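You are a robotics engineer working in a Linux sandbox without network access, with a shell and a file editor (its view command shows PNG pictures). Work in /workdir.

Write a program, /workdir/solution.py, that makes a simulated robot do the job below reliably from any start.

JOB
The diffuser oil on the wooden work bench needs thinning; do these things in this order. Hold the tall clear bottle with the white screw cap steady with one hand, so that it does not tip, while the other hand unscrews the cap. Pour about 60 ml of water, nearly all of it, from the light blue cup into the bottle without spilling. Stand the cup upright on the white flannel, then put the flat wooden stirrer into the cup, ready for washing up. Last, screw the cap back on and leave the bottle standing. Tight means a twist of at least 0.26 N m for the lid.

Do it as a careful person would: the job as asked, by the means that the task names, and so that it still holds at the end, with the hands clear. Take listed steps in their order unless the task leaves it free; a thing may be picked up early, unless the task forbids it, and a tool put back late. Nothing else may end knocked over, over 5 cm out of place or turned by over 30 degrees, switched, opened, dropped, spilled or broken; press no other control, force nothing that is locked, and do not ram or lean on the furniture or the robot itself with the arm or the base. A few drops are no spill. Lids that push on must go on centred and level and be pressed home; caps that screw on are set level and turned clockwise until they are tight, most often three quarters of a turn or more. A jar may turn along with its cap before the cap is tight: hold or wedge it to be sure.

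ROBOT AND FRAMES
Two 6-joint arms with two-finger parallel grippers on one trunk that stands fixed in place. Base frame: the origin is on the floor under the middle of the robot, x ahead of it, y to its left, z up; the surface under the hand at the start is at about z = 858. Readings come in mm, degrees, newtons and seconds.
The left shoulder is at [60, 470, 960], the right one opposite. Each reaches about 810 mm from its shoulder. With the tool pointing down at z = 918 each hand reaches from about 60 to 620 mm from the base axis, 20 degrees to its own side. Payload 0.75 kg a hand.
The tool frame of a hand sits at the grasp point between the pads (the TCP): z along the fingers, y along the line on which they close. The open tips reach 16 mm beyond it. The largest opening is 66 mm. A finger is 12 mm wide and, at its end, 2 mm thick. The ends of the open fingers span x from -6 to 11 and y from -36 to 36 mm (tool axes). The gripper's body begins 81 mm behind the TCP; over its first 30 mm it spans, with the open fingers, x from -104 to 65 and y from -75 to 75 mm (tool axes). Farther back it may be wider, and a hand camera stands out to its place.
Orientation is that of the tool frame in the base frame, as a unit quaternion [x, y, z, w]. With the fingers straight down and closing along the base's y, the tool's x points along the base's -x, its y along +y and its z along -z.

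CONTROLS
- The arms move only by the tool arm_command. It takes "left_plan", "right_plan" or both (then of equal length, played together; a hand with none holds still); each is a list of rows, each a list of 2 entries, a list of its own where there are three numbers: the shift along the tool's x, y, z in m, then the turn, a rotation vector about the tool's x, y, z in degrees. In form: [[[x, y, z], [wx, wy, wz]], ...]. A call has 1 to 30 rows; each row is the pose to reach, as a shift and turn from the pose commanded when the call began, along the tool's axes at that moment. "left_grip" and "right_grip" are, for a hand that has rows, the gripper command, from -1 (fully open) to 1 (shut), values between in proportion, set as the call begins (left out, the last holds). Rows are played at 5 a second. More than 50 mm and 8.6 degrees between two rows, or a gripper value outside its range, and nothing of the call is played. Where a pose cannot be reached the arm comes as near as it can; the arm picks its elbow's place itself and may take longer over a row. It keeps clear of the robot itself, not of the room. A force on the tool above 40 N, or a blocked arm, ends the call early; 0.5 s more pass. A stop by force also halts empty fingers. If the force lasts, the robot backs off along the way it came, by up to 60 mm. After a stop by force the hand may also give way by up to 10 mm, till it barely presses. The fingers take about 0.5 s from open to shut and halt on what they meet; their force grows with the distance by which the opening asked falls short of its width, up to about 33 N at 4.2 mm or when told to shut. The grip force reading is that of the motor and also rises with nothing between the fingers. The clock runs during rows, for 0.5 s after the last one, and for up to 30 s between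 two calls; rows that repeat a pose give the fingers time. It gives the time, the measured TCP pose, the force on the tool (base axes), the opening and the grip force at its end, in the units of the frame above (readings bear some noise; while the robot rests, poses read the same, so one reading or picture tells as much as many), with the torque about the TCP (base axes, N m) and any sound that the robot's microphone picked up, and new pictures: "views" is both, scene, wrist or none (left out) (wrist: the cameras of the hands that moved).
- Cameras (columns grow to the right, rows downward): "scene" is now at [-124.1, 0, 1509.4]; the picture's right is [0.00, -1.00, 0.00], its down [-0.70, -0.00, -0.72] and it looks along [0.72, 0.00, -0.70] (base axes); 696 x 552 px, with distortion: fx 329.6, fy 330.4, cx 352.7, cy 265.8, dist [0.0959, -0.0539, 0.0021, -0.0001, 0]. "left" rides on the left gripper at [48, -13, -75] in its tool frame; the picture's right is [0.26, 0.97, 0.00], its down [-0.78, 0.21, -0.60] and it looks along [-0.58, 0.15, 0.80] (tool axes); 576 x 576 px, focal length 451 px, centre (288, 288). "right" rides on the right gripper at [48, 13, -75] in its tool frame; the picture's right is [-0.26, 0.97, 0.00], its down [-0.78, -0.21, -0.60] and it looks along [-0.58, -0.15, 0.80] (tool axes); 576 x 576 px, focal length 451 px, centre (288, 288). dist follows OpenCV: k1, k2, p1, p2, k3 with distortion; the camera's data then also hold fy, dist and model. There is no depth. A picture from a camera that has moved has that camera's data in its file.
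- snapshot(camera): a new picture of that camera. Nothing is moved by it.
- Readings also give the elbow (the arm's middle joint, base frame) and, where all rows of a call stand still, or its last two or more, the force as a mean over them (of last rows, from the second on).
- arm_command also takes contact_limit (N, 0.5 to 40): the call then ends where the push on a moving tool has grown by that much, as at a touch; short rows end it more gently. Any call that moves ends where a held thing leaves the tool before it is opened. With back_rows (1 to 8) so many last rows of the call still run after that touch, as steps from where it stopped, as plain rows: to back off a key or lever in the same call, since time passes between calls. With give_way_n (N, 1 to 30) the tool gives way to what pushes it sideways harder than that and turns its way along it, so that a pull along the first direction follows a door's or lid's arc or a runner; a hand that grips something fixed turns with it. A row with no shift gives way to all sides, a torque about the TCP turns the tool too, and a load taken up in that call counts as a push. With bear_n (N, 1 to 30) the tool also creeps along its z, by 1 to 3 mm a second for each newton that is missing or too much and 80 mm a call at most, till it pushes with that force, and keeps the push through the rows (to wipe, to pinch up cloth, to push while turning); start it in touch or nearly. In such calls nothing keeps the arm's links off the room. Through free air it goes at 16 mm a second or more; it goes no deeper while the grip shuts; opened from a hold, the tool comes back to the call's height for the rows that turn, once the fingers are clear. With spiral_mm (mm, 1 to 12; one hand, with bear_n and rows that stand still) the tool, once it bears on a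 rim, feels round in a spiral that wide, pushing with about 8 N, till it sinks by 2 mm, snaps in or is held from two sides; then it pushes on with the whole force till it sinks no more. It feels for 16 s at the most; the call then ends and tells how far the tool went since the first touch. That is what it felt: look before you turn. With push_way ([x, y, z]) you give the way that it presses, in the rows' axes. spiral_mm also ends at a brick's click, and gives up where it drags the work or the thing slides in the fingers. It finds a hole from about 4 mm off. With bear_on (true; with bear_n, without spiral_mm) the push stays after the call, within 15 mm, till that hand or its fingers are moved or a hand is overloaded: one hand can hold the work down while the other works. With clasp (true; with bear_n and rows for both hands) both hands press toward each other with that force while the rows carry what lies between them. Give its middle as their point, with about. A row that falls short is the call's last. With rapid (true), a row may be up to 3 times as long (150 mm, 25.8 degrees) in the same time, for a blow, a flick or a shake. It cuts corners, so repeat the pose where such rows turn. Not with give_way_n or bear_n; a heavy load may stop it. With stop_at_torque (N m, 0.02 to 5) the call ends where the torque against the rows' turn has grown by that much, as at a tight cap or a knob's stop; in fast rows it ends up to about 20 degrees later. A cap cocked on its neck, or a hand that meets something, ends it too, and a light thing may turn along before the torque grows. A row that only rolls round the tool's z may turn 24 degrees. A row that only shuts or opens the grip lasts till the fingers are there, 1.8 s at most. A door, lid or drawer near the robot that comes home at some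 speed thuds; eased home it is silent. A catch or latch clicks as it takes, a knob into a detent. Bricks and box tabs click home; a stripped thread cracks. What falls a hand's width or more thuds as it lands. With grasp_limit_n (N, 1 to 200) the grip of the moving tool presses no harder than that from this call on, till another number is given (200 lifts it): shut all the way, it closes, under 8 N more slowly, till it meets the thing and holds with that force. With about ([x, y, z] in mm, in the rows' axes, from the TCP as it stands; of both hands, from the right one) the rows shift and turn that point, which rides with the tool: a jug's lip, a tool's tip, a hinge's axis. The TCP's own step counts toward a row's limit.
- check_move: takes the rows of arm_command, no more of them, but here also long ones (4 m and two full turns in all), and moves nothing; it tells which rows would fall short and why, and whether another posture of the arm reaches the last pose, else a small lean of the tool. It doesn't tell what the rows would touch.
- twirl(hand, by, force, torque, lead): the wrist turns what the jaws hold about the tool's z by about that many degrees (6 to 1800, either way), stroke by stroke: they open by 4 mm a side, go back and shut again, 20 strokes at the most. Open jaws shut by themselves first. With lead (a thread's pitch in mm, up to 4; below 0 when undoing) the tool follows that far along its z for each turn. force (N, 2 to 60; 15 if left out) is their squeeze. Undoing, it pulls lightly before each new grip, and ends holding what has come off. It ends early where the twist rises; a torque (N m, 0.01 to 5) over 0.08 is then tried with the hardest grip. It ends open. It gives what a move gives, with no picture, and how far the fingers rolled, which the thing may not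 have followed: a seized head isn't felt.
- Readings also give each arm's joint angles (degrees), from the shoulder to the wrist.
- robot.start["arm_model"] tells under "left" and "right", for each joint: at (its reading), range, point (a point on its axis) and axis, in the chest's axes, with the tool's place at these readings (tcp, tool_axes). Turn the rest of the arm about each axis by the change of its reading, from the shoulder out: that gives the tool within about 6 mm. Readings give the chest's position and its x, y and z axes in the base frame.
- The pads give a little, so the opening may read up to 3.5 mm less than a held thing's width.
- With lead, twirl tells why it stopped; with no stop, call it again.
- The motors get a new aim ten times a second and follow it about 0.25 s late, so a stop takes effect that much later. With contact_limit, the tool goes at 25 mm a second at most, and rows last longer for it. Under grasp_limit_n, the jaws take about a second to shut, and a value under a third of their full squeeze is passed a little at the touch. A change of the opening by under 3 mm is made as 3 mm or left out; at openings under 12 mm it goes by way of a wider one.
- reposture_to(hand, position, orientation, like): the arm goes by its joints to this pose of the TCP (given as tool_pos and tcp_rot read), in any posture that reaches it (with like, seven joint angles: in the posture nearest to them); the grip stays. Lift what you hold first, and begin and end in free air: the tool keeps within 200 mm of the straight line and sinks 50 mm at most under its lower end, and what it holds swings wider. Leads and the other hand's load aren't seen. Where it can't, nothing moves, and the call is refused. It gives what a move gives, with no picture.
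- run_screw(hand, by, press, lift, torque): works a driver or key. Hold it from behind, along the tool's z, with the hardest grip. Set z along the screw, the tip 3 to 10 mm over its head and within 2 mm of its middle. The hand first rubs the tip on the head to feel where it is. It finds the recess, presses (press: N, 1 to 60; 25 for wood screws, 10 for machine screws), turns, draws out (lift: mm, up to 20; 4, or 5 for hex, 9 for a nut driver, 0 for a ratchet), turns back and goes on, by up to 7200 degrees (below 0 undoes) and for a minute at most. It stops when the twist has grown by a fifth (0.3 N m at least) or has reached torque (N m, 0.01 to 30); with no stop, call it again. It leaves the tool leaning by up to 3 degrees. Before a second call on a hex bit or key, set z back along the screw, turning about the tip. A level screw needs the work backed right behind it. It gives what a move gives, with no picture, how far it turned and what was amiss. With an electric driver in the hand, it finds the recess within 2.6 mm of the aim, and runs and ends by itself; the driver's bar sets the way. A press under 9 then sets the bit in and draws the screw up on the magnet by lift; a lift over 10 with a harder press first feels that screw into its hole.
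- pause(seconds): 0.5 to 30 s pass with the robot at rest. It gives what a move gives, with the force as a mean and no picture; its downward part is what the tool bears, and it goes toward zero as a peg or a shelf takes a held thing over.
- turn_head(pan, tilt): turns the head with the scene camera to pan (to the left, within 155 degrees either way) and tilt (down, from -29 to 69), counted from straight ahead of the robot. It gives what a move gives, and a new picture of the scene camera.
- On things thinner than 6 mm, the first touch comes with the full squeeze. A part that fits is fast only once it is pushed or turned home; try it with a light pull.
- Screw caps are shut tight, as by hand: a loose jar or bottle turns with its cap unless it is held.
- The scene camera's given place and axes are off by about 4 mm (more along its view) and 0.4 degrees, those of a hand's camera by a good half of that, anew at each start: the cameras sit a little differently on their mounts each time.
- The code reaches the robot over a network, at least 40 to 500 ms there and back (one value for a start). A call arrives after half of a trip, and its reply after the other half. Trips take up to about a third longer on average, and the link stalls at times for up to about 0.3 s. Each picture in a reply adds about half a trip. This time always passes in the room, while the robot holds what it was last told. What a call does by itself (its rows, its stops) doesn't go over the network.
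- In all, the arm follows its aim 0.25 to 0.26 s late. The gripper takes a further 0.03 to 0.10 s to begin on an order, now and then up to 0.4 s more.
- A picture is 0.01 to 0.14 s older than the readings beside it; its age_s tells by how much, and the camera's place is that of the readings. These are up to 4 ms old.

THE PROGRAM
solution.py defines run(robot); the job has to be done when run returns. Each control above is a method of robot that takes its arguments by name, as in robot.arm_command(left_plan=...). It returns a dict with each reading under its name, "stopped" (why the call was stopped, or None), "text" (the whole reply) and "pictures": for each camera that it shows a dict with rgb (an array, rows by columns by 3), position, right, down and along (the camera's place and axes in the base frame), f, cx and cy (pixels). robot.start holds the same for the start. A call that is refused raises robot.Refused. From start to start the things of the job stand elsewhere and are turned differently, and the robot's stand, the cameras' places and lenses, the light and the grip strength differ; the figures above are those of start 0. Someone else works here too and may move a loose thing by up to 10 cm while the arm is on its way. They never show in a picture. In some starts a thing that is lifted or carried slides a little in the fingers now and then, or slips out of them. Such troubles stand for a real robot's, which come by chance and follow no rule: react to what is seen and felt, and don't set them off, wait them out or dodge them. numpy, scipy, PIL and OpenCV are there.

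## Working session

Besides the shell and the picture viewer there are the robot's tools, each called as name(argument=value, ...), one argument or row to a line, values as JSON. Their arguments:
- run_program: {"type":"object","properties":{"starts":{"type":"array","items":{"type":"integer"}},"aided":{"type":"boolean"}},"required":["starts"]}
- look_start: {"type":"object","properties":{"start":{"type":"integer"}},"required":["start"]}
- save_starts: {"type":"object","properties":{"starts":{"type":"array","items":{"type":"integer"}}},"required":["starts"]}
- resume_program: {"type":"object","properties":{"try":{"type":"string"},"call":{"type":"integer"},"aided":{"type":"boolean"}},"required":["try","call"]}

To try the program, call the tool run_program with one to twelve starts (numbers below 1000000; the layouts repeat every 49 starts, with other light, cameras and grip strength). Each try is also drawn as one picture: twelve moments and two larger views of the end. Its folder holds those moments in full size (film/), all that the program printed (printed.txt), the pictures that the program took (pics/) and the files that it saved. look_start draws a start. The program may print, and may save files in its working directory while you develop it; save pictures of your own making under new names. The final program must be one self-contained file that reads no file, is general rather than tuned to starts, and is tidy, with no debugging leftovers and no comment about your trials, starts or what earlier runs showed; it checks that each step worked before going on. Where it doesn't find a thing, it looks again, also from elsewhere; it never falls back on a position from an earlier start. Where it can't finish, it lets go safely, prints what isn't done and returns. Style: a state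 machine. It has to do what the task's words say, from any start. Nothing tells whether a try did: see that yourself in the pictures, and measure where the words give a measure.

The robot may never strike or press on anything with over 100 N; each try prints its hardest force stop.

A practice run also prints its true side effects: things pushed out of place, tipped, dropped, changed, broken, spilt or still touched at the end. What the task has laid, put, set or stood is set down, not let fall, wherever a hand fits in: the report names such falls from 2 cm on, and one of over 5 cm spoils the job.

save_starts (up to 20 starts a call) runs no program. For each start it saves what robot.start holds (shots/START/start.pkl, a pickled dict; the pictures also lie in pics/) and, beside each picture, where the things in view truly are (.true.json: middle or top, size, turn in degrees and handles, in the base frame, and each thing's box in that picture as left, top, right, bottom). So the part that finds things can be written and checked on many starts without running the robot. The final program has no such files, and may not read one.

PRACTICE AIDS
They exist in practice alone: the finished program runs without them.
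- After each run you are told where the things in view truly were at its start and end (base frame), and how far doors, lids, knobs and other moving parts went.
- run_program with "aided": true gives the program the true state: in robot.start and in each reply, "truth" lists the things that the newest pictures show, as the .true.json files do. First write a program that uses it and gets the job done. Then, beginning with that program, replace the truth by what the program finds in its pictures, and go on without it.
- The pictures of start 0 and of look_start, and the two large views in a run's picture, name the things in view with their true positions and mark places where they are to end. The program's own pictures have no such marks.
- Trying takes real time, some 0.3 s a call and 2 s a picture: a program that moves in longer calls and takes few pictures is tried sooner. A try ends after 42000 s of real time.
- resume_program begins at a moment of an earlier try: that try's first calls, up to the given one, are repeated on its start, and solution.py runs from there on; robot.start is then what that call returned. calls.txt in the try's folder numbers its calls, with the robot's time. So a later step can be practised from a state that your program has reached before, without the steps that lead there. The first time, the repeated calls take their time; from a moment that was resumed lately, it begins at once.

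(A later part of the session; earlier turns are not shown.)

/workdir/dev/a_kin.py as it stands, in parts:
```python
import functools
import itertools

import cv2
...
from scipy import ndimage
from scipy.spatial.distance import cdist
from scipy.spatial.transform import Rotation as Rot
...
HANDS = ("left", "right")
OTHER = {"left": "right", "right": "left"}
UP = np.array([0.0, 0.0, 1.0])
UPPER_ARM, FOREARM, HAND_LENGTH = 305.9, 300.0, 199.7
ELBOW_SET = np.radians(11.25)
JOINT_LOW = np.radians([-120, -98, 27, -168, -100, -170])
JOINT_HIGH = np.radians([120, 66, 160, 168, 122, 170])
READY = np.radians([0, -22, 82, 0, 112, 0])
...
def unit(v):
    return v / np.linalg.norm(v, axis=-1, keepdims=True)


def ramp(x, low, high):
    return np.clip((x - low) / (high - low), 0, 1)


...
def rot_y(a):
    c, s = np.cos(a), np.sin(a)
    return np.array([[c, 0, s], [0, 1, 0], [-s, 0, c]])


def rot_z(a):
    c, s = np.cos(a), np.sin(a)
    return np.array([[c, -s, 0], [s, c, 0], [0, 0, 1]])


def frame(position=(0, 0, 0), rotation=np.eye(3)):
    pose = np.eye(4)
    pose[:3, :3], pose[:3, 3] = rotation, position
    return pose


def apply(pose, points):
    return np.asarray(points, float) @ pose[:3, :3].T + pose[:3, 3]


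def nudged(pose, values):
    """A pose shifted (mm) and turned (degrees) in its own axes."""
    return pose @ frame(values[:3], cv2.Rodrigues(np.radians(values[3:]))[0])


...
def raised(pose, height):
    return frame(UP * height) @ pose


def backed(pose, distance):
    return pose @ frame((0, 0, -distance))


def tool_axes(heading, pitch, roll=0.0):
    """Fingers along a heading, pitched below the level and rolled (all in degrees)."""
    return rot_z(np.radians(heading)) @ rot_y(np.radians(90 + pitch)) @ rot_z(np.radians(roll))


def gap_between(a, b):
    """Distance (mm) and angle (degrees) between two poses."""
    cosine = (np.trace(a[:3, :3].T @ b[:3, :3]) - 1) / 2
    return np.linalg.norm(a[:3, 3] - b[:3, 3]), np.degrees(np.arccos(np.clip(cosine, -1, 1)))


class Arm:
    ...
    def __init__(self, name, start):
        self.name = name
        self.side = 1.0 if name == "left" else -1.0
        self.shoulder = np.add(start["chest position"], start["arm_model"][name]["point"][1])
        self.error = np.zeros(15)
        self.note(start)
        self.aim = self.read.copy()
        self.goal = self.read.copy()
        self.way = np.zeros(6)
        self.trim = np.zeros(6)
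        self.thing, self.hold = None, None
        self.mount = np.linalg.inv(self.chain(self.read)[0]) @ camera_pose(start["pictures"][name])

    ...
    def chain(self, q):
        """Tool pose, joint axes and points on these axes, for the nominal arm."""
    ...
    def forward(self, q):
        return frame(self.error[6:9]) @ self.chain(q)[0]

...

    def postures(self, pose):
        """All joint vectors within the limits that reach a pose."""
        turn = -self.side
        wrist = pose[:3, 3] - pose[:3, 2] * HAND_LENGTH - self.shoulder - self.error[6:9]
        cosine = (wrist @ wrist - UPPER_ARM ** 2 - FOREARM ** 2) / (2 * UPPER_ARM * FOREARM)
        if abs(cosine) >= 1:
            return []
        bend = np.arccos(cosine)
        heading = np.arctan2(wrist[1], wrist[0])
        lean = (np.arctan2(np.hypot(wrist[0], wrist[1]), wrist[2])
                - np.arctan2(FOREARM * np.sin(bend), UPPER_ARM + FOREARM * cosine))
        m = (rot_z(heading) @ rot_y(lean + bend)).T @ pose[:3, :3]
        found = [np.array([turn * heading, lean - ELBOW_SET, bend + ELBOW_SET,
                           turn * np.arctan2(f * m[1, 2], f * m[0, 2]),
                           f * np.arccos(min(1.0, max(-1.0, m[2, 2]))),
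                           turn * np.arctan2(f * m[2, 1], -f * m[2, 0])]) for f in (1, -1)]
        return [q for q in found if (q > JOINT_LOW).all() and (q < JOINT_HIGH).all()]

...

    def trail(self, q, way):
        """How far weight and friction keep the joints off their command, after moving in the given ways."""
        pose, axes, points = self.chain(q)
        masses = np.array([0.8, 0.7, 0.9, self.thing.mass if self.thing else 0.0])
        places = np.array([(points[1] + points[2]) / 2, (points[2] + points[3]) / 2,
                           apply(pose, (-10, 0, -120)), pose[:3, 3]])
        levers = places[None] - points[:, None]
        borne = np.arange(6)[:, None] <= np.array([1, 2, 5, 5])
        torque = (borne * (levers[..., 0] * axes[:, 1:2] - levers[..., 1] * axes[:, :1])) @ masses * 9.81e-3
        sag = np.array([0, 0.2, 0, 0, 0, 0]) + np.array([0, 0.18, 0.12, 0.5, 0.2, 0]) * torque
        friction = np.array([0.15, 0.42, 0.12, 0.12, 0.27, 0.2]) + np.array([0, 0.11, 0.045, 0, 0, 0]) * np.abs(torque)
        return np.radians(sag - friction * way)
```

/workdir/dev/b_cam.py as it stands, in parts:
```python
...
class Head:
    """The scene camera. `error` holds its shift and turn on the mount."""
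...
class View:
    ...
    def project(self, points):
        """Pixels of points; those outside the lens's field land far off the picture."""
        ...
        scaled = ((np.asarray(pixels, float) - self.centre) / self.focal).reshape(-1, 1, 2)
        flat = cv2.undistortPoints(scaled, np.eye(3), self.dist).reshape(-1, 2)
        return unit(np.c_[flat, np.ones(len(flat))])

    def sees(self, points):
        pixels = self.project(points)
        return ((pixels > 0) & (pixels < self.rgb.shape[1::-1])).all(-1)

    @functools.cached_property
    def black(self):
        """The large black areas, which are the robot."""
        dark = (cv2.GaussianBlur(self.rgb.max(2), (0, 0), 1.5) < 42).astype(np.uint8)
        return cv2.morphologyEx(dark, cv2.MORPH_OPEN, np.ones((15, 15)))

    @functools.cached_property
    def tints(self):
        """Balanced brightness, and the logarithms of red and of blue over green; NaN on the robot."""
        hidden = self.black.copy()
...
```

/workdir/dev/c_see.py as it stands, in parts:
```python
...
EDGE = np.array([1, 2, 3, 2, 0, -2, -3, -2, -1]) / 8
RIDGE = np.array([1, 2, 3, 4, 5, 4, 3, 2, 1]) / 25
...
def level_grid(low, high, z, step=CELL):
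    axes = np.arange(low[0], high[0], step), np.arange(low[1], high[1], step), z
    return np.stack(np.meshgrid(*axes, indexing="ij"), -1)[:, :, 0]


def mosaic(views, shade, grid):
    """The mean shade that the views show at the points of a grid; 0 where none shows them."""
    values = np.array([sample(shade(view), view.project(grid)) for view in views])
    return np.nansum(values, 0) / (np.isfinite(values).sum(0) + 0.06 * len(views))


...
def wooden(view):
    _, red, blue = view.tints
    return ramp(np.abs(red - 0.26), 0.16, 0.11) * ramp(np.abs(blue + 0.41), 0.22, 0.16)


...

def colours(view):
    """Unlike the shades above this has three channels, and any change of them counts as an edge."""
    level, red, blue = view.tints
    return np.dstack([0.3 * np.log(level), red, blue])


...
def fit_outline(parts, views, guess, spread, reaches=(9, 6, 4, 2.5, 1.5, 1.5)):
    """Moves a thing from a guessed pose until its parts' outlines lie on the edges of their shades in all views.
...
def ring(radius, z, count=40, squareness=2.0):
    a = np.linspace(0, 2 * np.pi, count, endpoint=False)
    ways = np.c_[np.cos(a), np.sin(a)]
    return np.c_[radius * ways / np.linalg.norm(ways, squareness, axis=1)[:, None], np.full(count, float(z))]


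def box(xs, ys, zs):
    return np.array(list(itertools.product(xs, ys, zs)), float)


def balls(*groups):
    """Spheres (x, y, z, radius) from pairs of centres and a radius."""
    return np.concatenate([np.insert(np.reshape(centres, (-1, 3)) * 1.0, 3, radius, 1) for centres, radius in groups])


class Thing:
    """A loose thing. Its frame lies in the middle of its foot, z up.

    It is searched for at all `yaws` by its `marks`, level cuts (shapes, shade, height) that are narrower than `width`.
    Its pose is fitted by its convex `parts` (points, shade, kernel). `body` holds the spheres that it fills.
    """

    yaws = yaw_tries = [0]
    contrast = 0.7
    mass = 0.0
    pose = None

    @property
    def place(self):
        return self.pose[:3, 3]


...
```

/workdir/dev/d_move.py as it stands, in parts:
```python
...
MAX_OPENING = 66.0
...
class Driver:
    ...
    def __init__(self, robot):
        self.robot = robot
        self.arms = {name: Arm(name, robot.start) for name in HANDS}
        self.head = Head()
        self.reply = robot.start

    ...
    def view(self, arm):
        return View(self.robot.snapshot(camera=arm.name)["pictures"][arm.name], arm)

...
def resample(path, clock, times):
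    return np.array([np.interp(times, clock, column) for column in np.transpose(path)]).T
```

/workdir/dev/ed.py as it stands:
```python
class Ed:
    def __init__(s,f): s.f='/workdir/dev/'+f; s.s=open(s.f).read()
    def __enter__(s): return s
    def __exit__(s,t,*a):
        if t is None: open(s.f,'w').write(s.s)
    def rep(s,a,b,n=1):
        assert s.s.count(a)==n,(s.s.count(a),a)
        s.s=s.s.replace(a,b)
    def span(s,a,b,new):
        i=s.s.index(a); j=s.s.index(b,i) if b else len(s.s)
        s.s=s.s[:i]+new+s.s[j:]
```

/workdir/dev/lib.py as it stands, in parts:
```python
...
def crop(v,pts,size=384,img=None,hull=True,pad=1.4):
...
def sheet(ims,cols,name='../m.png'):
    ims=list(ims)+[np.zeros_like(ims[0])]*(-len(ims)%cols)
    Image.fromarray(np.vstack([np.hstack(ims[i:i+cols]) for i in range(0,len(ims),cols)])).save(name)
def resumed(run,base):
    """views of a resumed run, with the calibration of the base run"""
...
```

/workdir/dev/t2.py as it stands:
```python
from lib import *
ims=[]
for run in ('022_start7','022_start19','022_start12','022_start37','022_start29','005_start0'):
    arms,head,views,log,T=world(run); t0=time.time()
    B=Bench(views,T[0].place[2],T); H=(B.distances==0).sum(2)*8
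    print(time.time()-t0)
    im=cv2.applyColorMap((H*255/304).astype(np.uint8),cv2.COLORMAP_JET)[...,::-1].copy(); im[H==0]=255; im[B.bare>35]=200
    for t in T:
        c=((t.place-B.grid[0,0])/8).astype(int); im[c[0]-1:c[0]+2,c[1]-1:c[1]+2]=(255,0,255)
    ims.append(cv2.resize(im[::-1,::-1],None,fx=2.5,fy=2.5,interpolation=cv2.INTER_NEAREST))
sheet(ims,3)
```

View /workdir/m.png

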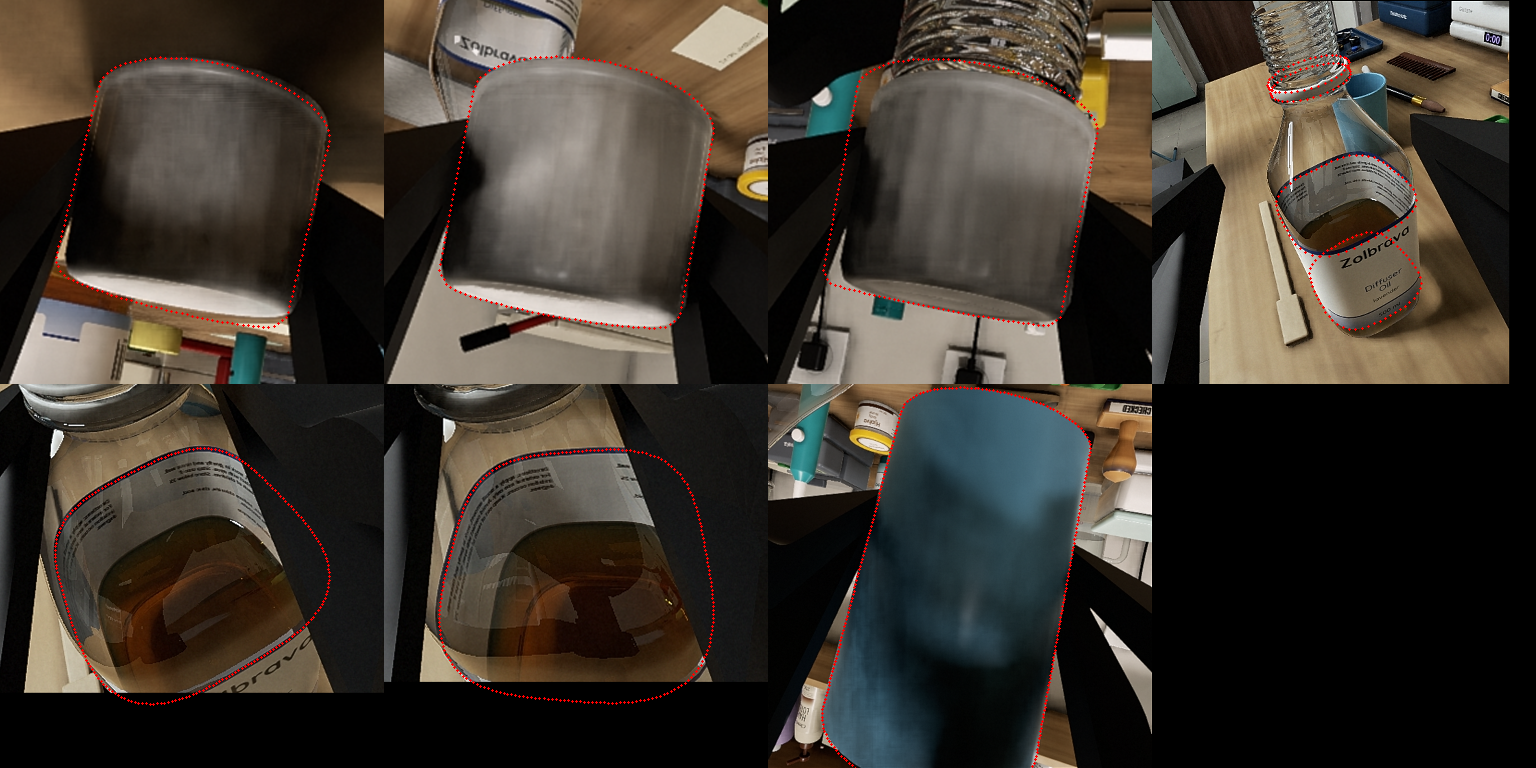

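```bash
cd /workdir/dev && cat > t3.py <<'E'
from lib import *
arms,head,views,log=resumed('021_start5','007_start5')
ims=[]
hold=frame(UP*20,tool_axes(0,45))
rng=np.random.default_rng(0)
def six(a,b): d=np.linalg.inv(a)@b; return np.r_[d[:3,3],Rot.from_matrix(d[:3,:3]).as_rotvec(degrees=True)]
def matt_grey(view):
    level, red, blue = view.tints
    grain = cv2.blur(np.nan_to_num(np.abs(cv2.Laplacian(np.log(level + 20), -1, ksize=3))), (5, 5))
    return ramp(np.hypot(red, blue), 0.6, 0.1) * ramp(grain, 0.9, 0.3)
for i in (2,3,7):
    v=views[i]; g=v.tool@np.linalg.inv(hold)
    for parts in ([(Cap.SHAPE,matt_grey,EDGE)],):
        for k in range(4):
            g2=nudged(g,rng.normal(size=6)*[3,.5,3,0,4,0]*(k>0))
            p,sh=fit_outline(parts,[v],g2,[5,.3,5,.3,4,0]); p2,s2=fit_outline([(Cap.SHAPE,colours,EDGE)],[v],p,[2,.3,2,.3,4,0],(1.5,1,1)); print(i,six(g,p),'%.2f'%sh,six(g,p2))
            if k==0: ims.append(crop(v,apply(p,Cap.SHAPE),img=matt_grey(v)))
sheet(ims,3)
E
python3 -W ignore t3.py
```

```text
2 [ 2.2  0.6  0.1  0.1 -0.8 -0. ] 0.97 [ 0.6  0.6  0.7 -0.  -0.4 -0. ]
2 [ 2.5  0.7  0.   0.1 -1.1  0. ] 0.96 [ 0.7  0.7  0.7 -0.  -0.4  0. ]
2 [ 2.2  0.7  0.1  0.1 -0.8  0. ] 0.97 [ 0.7  0.6  0.7 -0.  -0.4  0. ]
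2 [ 2.3  0.7  0.1  0.1 -1.   0. ] 0.97 [ 0.7  0.7  0.7 -0.  -0.4  0. ]
3 [-3.6 -1.   1.9  0.   3.5 -0. ] 0.81 [-3.1 -0.8  1.8 -0.1  3.   0. ]
3 [-2.6 -0.6  1.6  0.1  2.6 -0. ] 0.80 [-1.6 -0.2  1.3 -0.   1.8  0. ]
3 [-1.  -0.1  1.2  0.1  1.2  0. ] 0.78 [-0.4  0.2  1.   0.1  0.7  0. ]
3 [-0.1  0.3  0.9  0.1  0.5 -0. ] 0.83 [ 0.3  0.5  0.8  0.1  0.  -0. ]
7 [ 0.5  0.5  0.3 -0.3  1.3  0. ] 0.95 [ 0.6  0.6  0.4 -0.2 -0.4  0. ]
7 [ 0.7  0.6  0.2 -0.3  1.1 -0. ] 0.96 [ 0.6  0.6  0.4 -0.2 -0.4 -0. ]
7 [-0.7  0.   0.7 -0.4  2.4  0. ] 0.86 [ 0.3  0.5  0.5 -0.3  0.   0. ]
7 [ 0.8  0.7  0.2 -0.2  1.   0. ] 0.97 [ 0.6  0.6  0.4 -0.2 -0.3  0. ]
```

View /workdir/m.png

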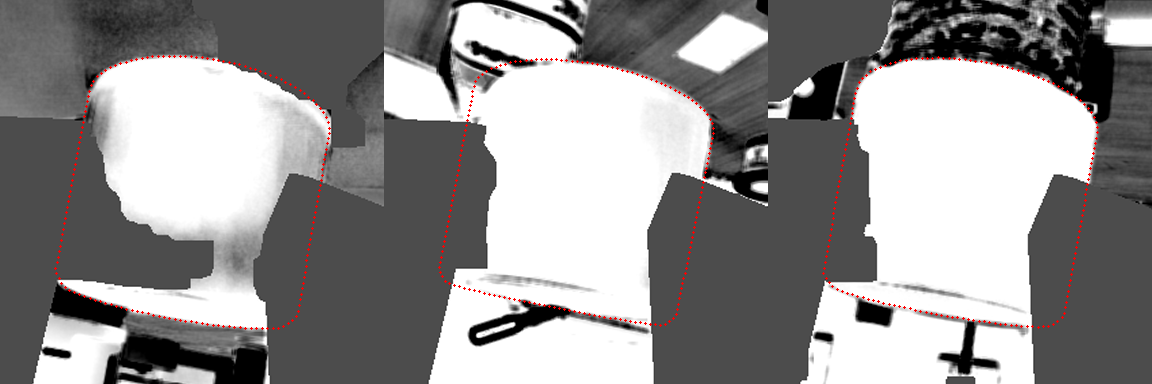

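```bash
cd /workdir/dev && python3 - <<'E'
from ed import Ed
with Ed('a_kin.py') as e:
    e.rep('import functools\nimport itertools\n','import collections\nimport functools\nimport heapq\nimport itertools\n')
    e.rep('from scipy.spatial.distance','from scipy.sparse.csgraph import dijkstra\nfrom scipy.spatial.distance')
    e.rep('[-120, -98, 27, -168, -100, -170]','[-120, -98, 27, -168, 8, -170]')
    e.span('    def postures(self, pose):','    def trail(','''    def posture(self, pose):
        """The joint angles that reach a pose, or None."""
        turn = -self.side
        wrist = pose[:3, 3] - pose[:3, 2] * HAND_LENGTH - self.shoulder - self.error[6:9]
        cosine = (wrist @ wrist - UPPER_ARM ** 2 - FOREARM ** 2) / (2 * UPPER_ARM * FOREARM)
        if abs(cosine) >= 1:
            return None
        bend = np.arccos(cosine)
        heading = np.arctan2(wrist[1], wrist[0])
        lean = (np.arctan2(np.hypot(wrist[0], wrist[1]), wrist[2])
                - np.arctan2(FOREARM * np.sin(bend), UPPER_ARM + FOREARM * cosine))
        m = (rot_z(heading) @ rot_y(lean + bend)).T @ pose[:3, :3]
        q = np.array([turn * heading, lean - ELBOW_SET, bend + ELBOW_SET, turn * np.arctan2(m[1, 2], m[0, 2]),
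                      np.arctan2(np.hypot(m[0, 2], m[1, 2]), m[2, 2]), turn * np.arctan2(m[2, 1], -m[2, 0])])
        return q if (q > JOINT_LOW).all() and (q < JOINT_HIGH).all() else None

    def follow(self, poses, q):
        """The joint path from q through the poses along straight lines, or None."""
        path, here = [q], self.forward(q)
        for pose in poses:
            distance, angle = gap_between(here, pose)
            steps = int(max(distance / 15, angle / 6)) + 1
            spin = cv2.Rodrigues(here[:3, :3].T @ pose[:3, :3])[0]
            for u in np.arange(1, steps + 1) / steps:
                q = self.posture(frame(here[:3, 3] * (1 - u) + pose[:3, 3] * u,
                                       here[:3, :3] @ cv2.Rodrigues(spin * u)[0]))
                if q is None or np.abs(q - path[-1]).max() > 0.6:
                    return None
                path.append(q)
            here = pose
        return path

''')
    e.rep('self.thing, self.hold = None, None','self.thing = self.hold = self.other = None')
with Ed('c_see.py') as e:
    e.rep('''def colours(view):''','''def matt_grey(view):
    level, red, blue = view.tints
    grain = cv2.blur(np.nan_to_num(np.abs(cv2.Laplacian(np.log(level + 20), -1, ksize=3))), (5, 5))
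    return ramp(np.hypot(red, blue), 0.6, 0.1) * ramp(grain, 0.9, 0.3)


def colours(view):''')
    e.span('class Thing:',None,'''def moved(pose, spheres):
    return np.c_[apply(pose, spheres[:, :3]), spheres[:, 3]]


class Thing:
    """A loose thing. Its frame lies in the middle of its foot, z up; `pose` is None unless it lies by itself.

    It is searched for at all `yaws` by its `marks`, level cuts (shapes, shade, height) that are narrower than `width`.
    Its pose is fitted by its convex `parts` (points, shade, kernel). `body` holds the spheres that it fills.
    It is taken in one of its `grips` (cost, tool pose), turned by one of its `spins`: the fingers come in from
    `stand_off`, opened to `span`, and shut on its `girth` with the force `squeeze`.
    """

    yaws = yaw_tries = spins = [0]
    contrast, mass, squeeze, spills = 0.7, 0.0, 200, False
    pose = None

    @property
    def place(self):
        return self.pose[:3, 3]

    @property
    def spheres(self):
        return moved(self.pose, self.body)

    @property
    def held_parts(self):
        return self.parts


class Cap(Thing):
    name, width, spins = "cap", 70, range(0, 360, 15)
    stand_off, span, girth = 55, 56, 36
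    SHAPE = np.r_[ring(19.1, 0), ring(18.3, 28.5), ring(17, 30)]
    parts, held_parts = [(SHAPE, white, EDGE)], [(SHAPE, matt_grey, EDGE)]
    marks = [([SHAPE], white, 5), ([SHAPE], white, 28)]
    body = balls((np.r_[ring(11, 8, 6), ring(11, 22, 6)], 8))
    grips = [(cost, frame(UP * 20, tool_axes(0, pitch))) for cost, pitch in ((0, 45), (0.5, 58), (1, 33))]


class Bottle(Thing):
    name, width, yaws, yaw_tries, spins = "bottle", 130, (0, 45), (0, 30, 60), range(0, 360, 10)
    stand_off, span, girth, mass, spills = 70, 66, 36, 0.25, True
    CAP_SEAT, MOUTH, LEAD = 186.5, 213.0, 4.0
    LABEL = np.r_[ring(38.7, 22, 60, 3.3), ring(38.7, 106.5, 60, 3.3)]
    BAND = (ring(38, 108.5, 60, 3.3), dark_blue, RIDGE)
    COLLAR = np.r_[ring(19, 181), ring(19, 185)]
    body = balls((box([0], [0], [46, 75, 105]), 46), ([0, 0, 140], 30), ([0, 0, 175], 20), ([0, 0, 199], 22))
    grips = [(0, backed(frame(UP * 169, tool_axes(0, 4, 180)), 4))]
    shut = True

    @property
    def parts(self):
        top = Cap.SHAPE + UP * self.CAP_SEAT if self.shut else self.COLLAR
        return [(self.LABEL, white, EDGE), self.BAND, (top, white, EDGE)]

    @property
    def marks(self):
        return [([self.LABEL], white, 50)] + [([Cap.SHAPE], white, self.CAP_SEAT + 20)] * self.shut


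class Cup(Thing):
    name, width, spins = "cup", 130, range(0, 360, 15)
    stand_off, span, girth, mass, squeeze, spills = 75, 66, 57.5, 0.08, 12, True
    RIM, HEIGHT, FLOOR = 32.7, 85.5, 4.0
    parts = [(np.r_[ring(27.3, 0), ring(RIM, HEIGHT)], light_blue, EDGE)]
    marks = [([ring(27.3 + z / 16, 0)], light_blue, z) for z in (5, 45, 82)]
    body = balls((np.concatenate([ring(19.5 + z / 16, z, 10) for z in (8, 31, 55, 78)]), 8))
    grips = [(cost, frame(UP * 35, tool_axes(0, pitch))) for cost, pitch in ((0, 32), (1.5, 44))]


class Stirrer(Thing):
    """The paddle is at its +x end."""

    name, width, yaws, contrast = "stirrer", 32, range(0, 360, 3), 0.25
    stand_off, span, girth = 55, 40, 10.5
    TIP = (90, 0, 3)
    SHAPES = [box([-90, 50], [-6, 6], [0, 6]), box([50, 90], [-10, 10], [0, 6])]
    parts = [(shape, pale_wood, EDGE) for shape in SHAPES]
    marks = [(SHAPES, pale_wood, 5)]
    body = balls((box(range(-84, 50, 12), [0], [6]), 6), (box([58, 70, 84], [-4, 4], [6]), 6))
    grips = [(cost, frame((-48, 0, height), tool_axes(0, pitch)))
             for cost, pitch, height in ((0, 50, 16.5), (0, 65, 17), (0.5, 80, 17), (3, 110, 17), (3, 135, 15.5))]


class Flannel(Thing):
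    name, width, yaws = "flannel", 200, range(0, 90, 6)
    THICK = 4.0
    SHAPE = box([-79, 79], [-79, 79], [3])
    parts = [(SHAPE, white, EDGE)]
    marks = [([SHAPE], white, 4)]
    body = balls((box([-55, 0, 55], [-55, 0, 55], [-26]), 30))


''')
with Ed('d_move.py') as e:
    e.rep('''        self.head = Head()
''','''        for arm, other in itertools.permutations(self.arms.values()):
            arm.other = other
        self.head = Head()
''')
with Ed('a_kin.py') as e:
    e.rep('OTHER = {"left": "right", "right": "left"}\n','')
E
cat > e_plan.py <<'E'
# ---------------------------------------------------------------- keeping clear

FINGER_BALLS = balls((box([-3, 3], [2.5], [12.5]), 3.5), (box([-4.5, 4.5], [5], [0]), 6), (box([-7, 9], [9], [-16]), 9),
                     (box([-11, 14], [13], [-33]), 13), (box([-11, 14], [16], [-52]), 16), ([0, 16, -76], 24))
HAND_BALLS = balls((box([-14, 8], [-58, -29, 0, 29, 58], [-102]), 24), ([44, 0, -92], 21), ([-50, 0, -115], 30),
                   ([-80, 0, -107], 32), ([0, 0, -135], 40), ([15, 0, -170], 45))
NO_BALLS = np.zeros((0, 4))
LEVERS = np.array([700, 700, 500, 220, 240, 120])
CLEAR = 25.0

Plan = collections.namedtuple("Plan", "cost arm stances hold path")


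def cheapest(plans):
    return min(filter(None, plans), key=lambda plan: plan.cost, default=None)


def spacing(a, b):
    """The least gap between two sets of spheres."""
    return (cdist(a[:, :3], b[:, :3]) - a[:, 3:] - b[:, 3]).min(initial=np.inf)


def tip_balls(opening, thing=None, hold=None):
    """The spheres of both fingers and of what they hold, in the tool frame."""
    finger = FINGER_BALLS + [0, opening / 2, 0, 0]
    return np.r_[finger, finger * [1, -1, 1, 1], moved(np.linalg.inv(hold), thing.body) if thing else NO_BALLS]


def link_balls(arm, q):
    """The tool's pose, and the spheres from the arm's foot to its wrist; the seventh is the elbow."""
    pose, _, points = arm.chain(q)
    links = np.c_[resample(points[1:4], [0, 5, 12], [0, *range(13)]) + arm.error[6:9], [95] + [42] * 13]
    links[0, 2] -= 50
    return frame(arm.error[6:9]) @ pose, links


def strain(arm, poses):
    """How near to its joints' limits an arm comes at the worst of some poses; infinite beyond them."""
    worst = 0.0
    for pose in poses:
        q = arm.posture(pose)
        if q is None:
            return np.inf
        margins = np.degrees(np.minimum(q - JOINT_LOW, JOINT_HIGH - q))
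        worst = max(worst, ramp(margins, np.array([15, 15, 32, 20, 22, 20]), 0) ** 2 @ [3, 3, 6, 3, 4, 3])
    return worst


class Bench:
    """The bench top: where it is bare, and how far any point is from the clutter on it."""

    STEP, TALL = 8.0, 280.0

    def __init__(self, views, z, things):
        self.z = z
        self.grid = level_grid((100, -800), (900, 800), z, self.STEP)
        spheres = np.concatenate([thing.spheres for thing in things])
        self.sides = min(-600, spheres[:, 1].min() - 70), max(600, spheres[:, 1].max() + 120)
        woods = {view: view.without(wooden(view), spheres) for view in views}
        levels = np.arange(0, self.TALL + 160, self.STEP)
        air = np.array([mosaic(views, woods.get, self.grid + UP * level) for level in levels[:13]]) > 0.35
        air[0] |= (np.linalg.norm(self.grid[:, :, None, :2] - spheres[:, :2], axis=3) - spheres[:, 3]).min(2) < 20
        labels, _ = ndimage.label(ndimage.binary_opening(air[0], iterations=3))
        top = labels == 1 + np.bincount(labels.ravel())[1:].argmax()
        columns = np.flatnonzero(top.any(0) & (np.abs(self.grid[0, :, 1]) < 450))
        edge = np.polyval(np.polyfit(columns, top.argmax(0)[columns], 1), np.arange(top.shape[1]))
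        depth = (np.arange(len(top))[:, None] - edge) * self.STEP
        heights = np.where(air.any(0), air.argmax(0) * self.STEP, self.TALL) * (depth > 150)
        self.bare = (ndimage.distance_transform_edt(air[0] & (depth > 0)) - 1) * self.STEP
        filled = ndimage.grey_dilation(heights, 3)[..., None] > levels
        filled |= np.maximum.accumulate(heights == self.TALL)[..., None] & (levels < self.TALL)
        self.distances = ndimage.distance_transform_edt(~filled) * self.STEP

    def look_up(self, table, points):
        cells = (points - self.grid[0, 0]) / self.STEP
        return ndimage.map_coordinates(table, cells.T[:table.ndim], order=1, mode="nearest")

    def side_room(self, y):
        return np.minimum(y - self.sides[0], self.sides[1] - y)

    def clearance(self, spheres):
        """The least gap between spheres and the clutter, or the sides of the space that the robot knows."""
        gaps = np.minimum(self.look_up(self.distances, spheres[:, :3]), self.side_room(spheres[:, 1]) + CLEAR)
        return (gaps - spheres[:, 3]).min()


class Space:
    """The free space of one arm, with the other in the posture `partner`.

    Where `near` is given, the tips (fingers and load) may come close to these things, to the bench and to the
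    other arm's tips.
    """

    def __init__(self, arm, bench, things, tips, near=None, partner=READY):
        self.arm, self.bench, self.tips, self.exempt = arm, bench, tips, 0 if near is None else len(tips)
        pose, links = link_balls(arm.other, partner)
        lying = [thing for thing in things if thing.pose is not None]
        self.far = np.concatenate([links, moved(pose, HAND_BALLS)] + [t.spheres for t in lying if t not in (near or ())])
        self.near = np.concatenate([moved(pose, tip_balls(MAX_OPENING, arm.other.thing, arm.other.hold))]
                                   + [t.spheres for t in lying if t in (near or ())])

    def room(self, q):
        pose, links = link_balls(self.arm, q)
        hand = moved(pose, np.r_[self.tips, HAND_BALLS])
        whole = np.r_[hand, links[5:]]
        wary = whole[self.exempt:]
        return min(self.bench.clearance(whole), spacing(whole, self.far), spacing(wary, self.near),
                   (wary[:, 2] - wary[:, 3]).min() - self.bench.z, spacing(hand[:-2], links) + CLEAR,
                   self.bench.side_room(links[6, 1]) - 85)

    def plans(self, scripts):
        """Plans, the cheapest first, for those scripts (cost, stances of a thing, hold on it) that can be played."""
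        queue = [(cost + strain(self.arm, (s @ hold for s in stances)), k, stances, hold, None)
                 for k, (cost, stances, hold) in enumerate(scripts)]
        heapq.heapify(queue)
        while queue and queue[0][0] < np.inf:
            cost, k, stances, hold, path = heapq.heappop(queue)
            if path:
                yield Plan(cost, self.arm, stances, hold, path)
                continue
            path = self.arm.follow([s @ hold for s in stances[1:]], self.arm.posture(stances[0] @ hold))
            room = min(map(self.room, path[:-1:2] + path[-1:])) if path else 0
            if room > 6:
                heapq.heappush(queue, (cost + 4 * ramp(room, 28, 6) ** 2, k, stances, hold, path))

    def route(self, start, goal, upright=None):
        """A clear joint path between two postures, or None. `upright` is a tool axis that has to keep pointing up."""
        ends = np.array([start, goal])
        slack = np.array([self.room(q) - 2 for q in ends])

        def fits(q):
            if upright is not None and self.arm.chain(q)[0][2, :3] @ upright < np.cos(np.radians(24)):
                return False
            return self.room(q) >= min(CLEAR, *(slack + 0.1 * np.linalg.norm((ends - q) * LEVERS, axis=1)))

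        def leg(i, j):
            return np.linspace(nodes[i], nodes[j], int(np.linalg.norm((nodes[i] - nodes[j]) * LEVERS) / 18) + 2)[1:]

        for count in (0, 40, 200):
            nodes = np.array([start, goal, *filter(fits, self.vias(ends, upright, count))])
            lengths, proven = cdist(nodes * LEVERS, nodes * LEVERS) + 60, set()
            for _ in range(1 + 6 * count):
                nexts = dijkstra(lengths, indices=1, return_predecessors=True)[1]
                if nexts[0] < 0:
                    break
                legs = [(0, nexts[0])]
                while legs[-1][1] != 1:
                    legs.append((legs[-1][1], nexts[legs[-1][1]]))
                for i, j in sorted(set(legs) - proven):
                    if not all(map(fits, [*leg(i, j)[3::6], *leg(i, j)])):
                        lengths[i, j] = lengths[j, i] = 0
                        break
                    proven.add((i, j))
                else:
                    return np.concatenate([leg(i, j) for i, j in legs])
        return None

    def vias(self, ends, upright, count):
        """Postures by which a route might go: off both ends, and at random between them."""
        poses = [raised(backed(self.arm.forward(q), back), up)
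                 for q in ends for back in (0, 70) for up in (15, 70, 150, 240)][:count]
        chance = np.random.default_rng(count)
        for u in chance.uniform(size=count):
            pose = self.arm.forward([1 - u, u] @ ends + chance.normal(size=6) * (0.2 + count / 1000))
            if upright is not None:
                pose[:3, :3] = cv2.Rodrigues(np.pi * unit(UP))[0] @ cv2.Rodrigues(
                    np.pi * unit(UP + pose[:3, :3] @ upright))[0] @ pose[:3, :3]
            poses.append(raised(pose, chance.uniform(0, 200)))
        postures = [self.arm.posture(pose) for pose in poses if pose[2, 3] < self.bench.z + 450]
        return [q for q in postures if q is not None]


E
python3 - <<'E'
from ed import Ed
with Ed('b_cam.py') as e:
    e.rep('''    @functools.cached_property
    def black(self):''','''    def without(self, image, spheres):
        """The image with NaN wherever it shows the spheres."""
        corners = box(*[(-0.85, 0.85)] * 3)
        for pixels in self.project(spheres[:, None, :3] + (spheres[:, None, 3:] + 3) * corners):
            if np.abs(pixels).max() < 2000:
                cv2.fillConvexPoly(image, cv2.convexHull(pixels.astype(np.int32)), np.nan)
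        return image

    @functools.cached_property
    def black(self):''')
with Ed('e_plan.py') as e:
    e.rep('''                pose[:3, :3] = cv2.Rodrigues(np.pi * unit(UP))[0] @ cv2.Rodrigues(
                    np.pi * unit(UP + pose[:3, :3] @ upright))[0] @ pose[:3, :3]
''','''                pose[:3, :3] = righting(pose[:3, :3] @ upright) @ pose[:3, :3]
''')
with Ed('a_kin.py') as e:
    e.rep('''def frame(''','''def righting(axis):
    """The least rotation that makes an axis point up."""
    return rot_z(np.pi) @ cv2.Rodrigues(np.pi * unit(axis + UP))[0]


def frame(''')
E
python3 -W ignore t2.py; python3 --version
```

```text
0.6447865962982178
0.614938497543335
0.5691981315612793
0.5444068908691406
0.5520482063293457
0.543372392654419
Python 3.13.15
```

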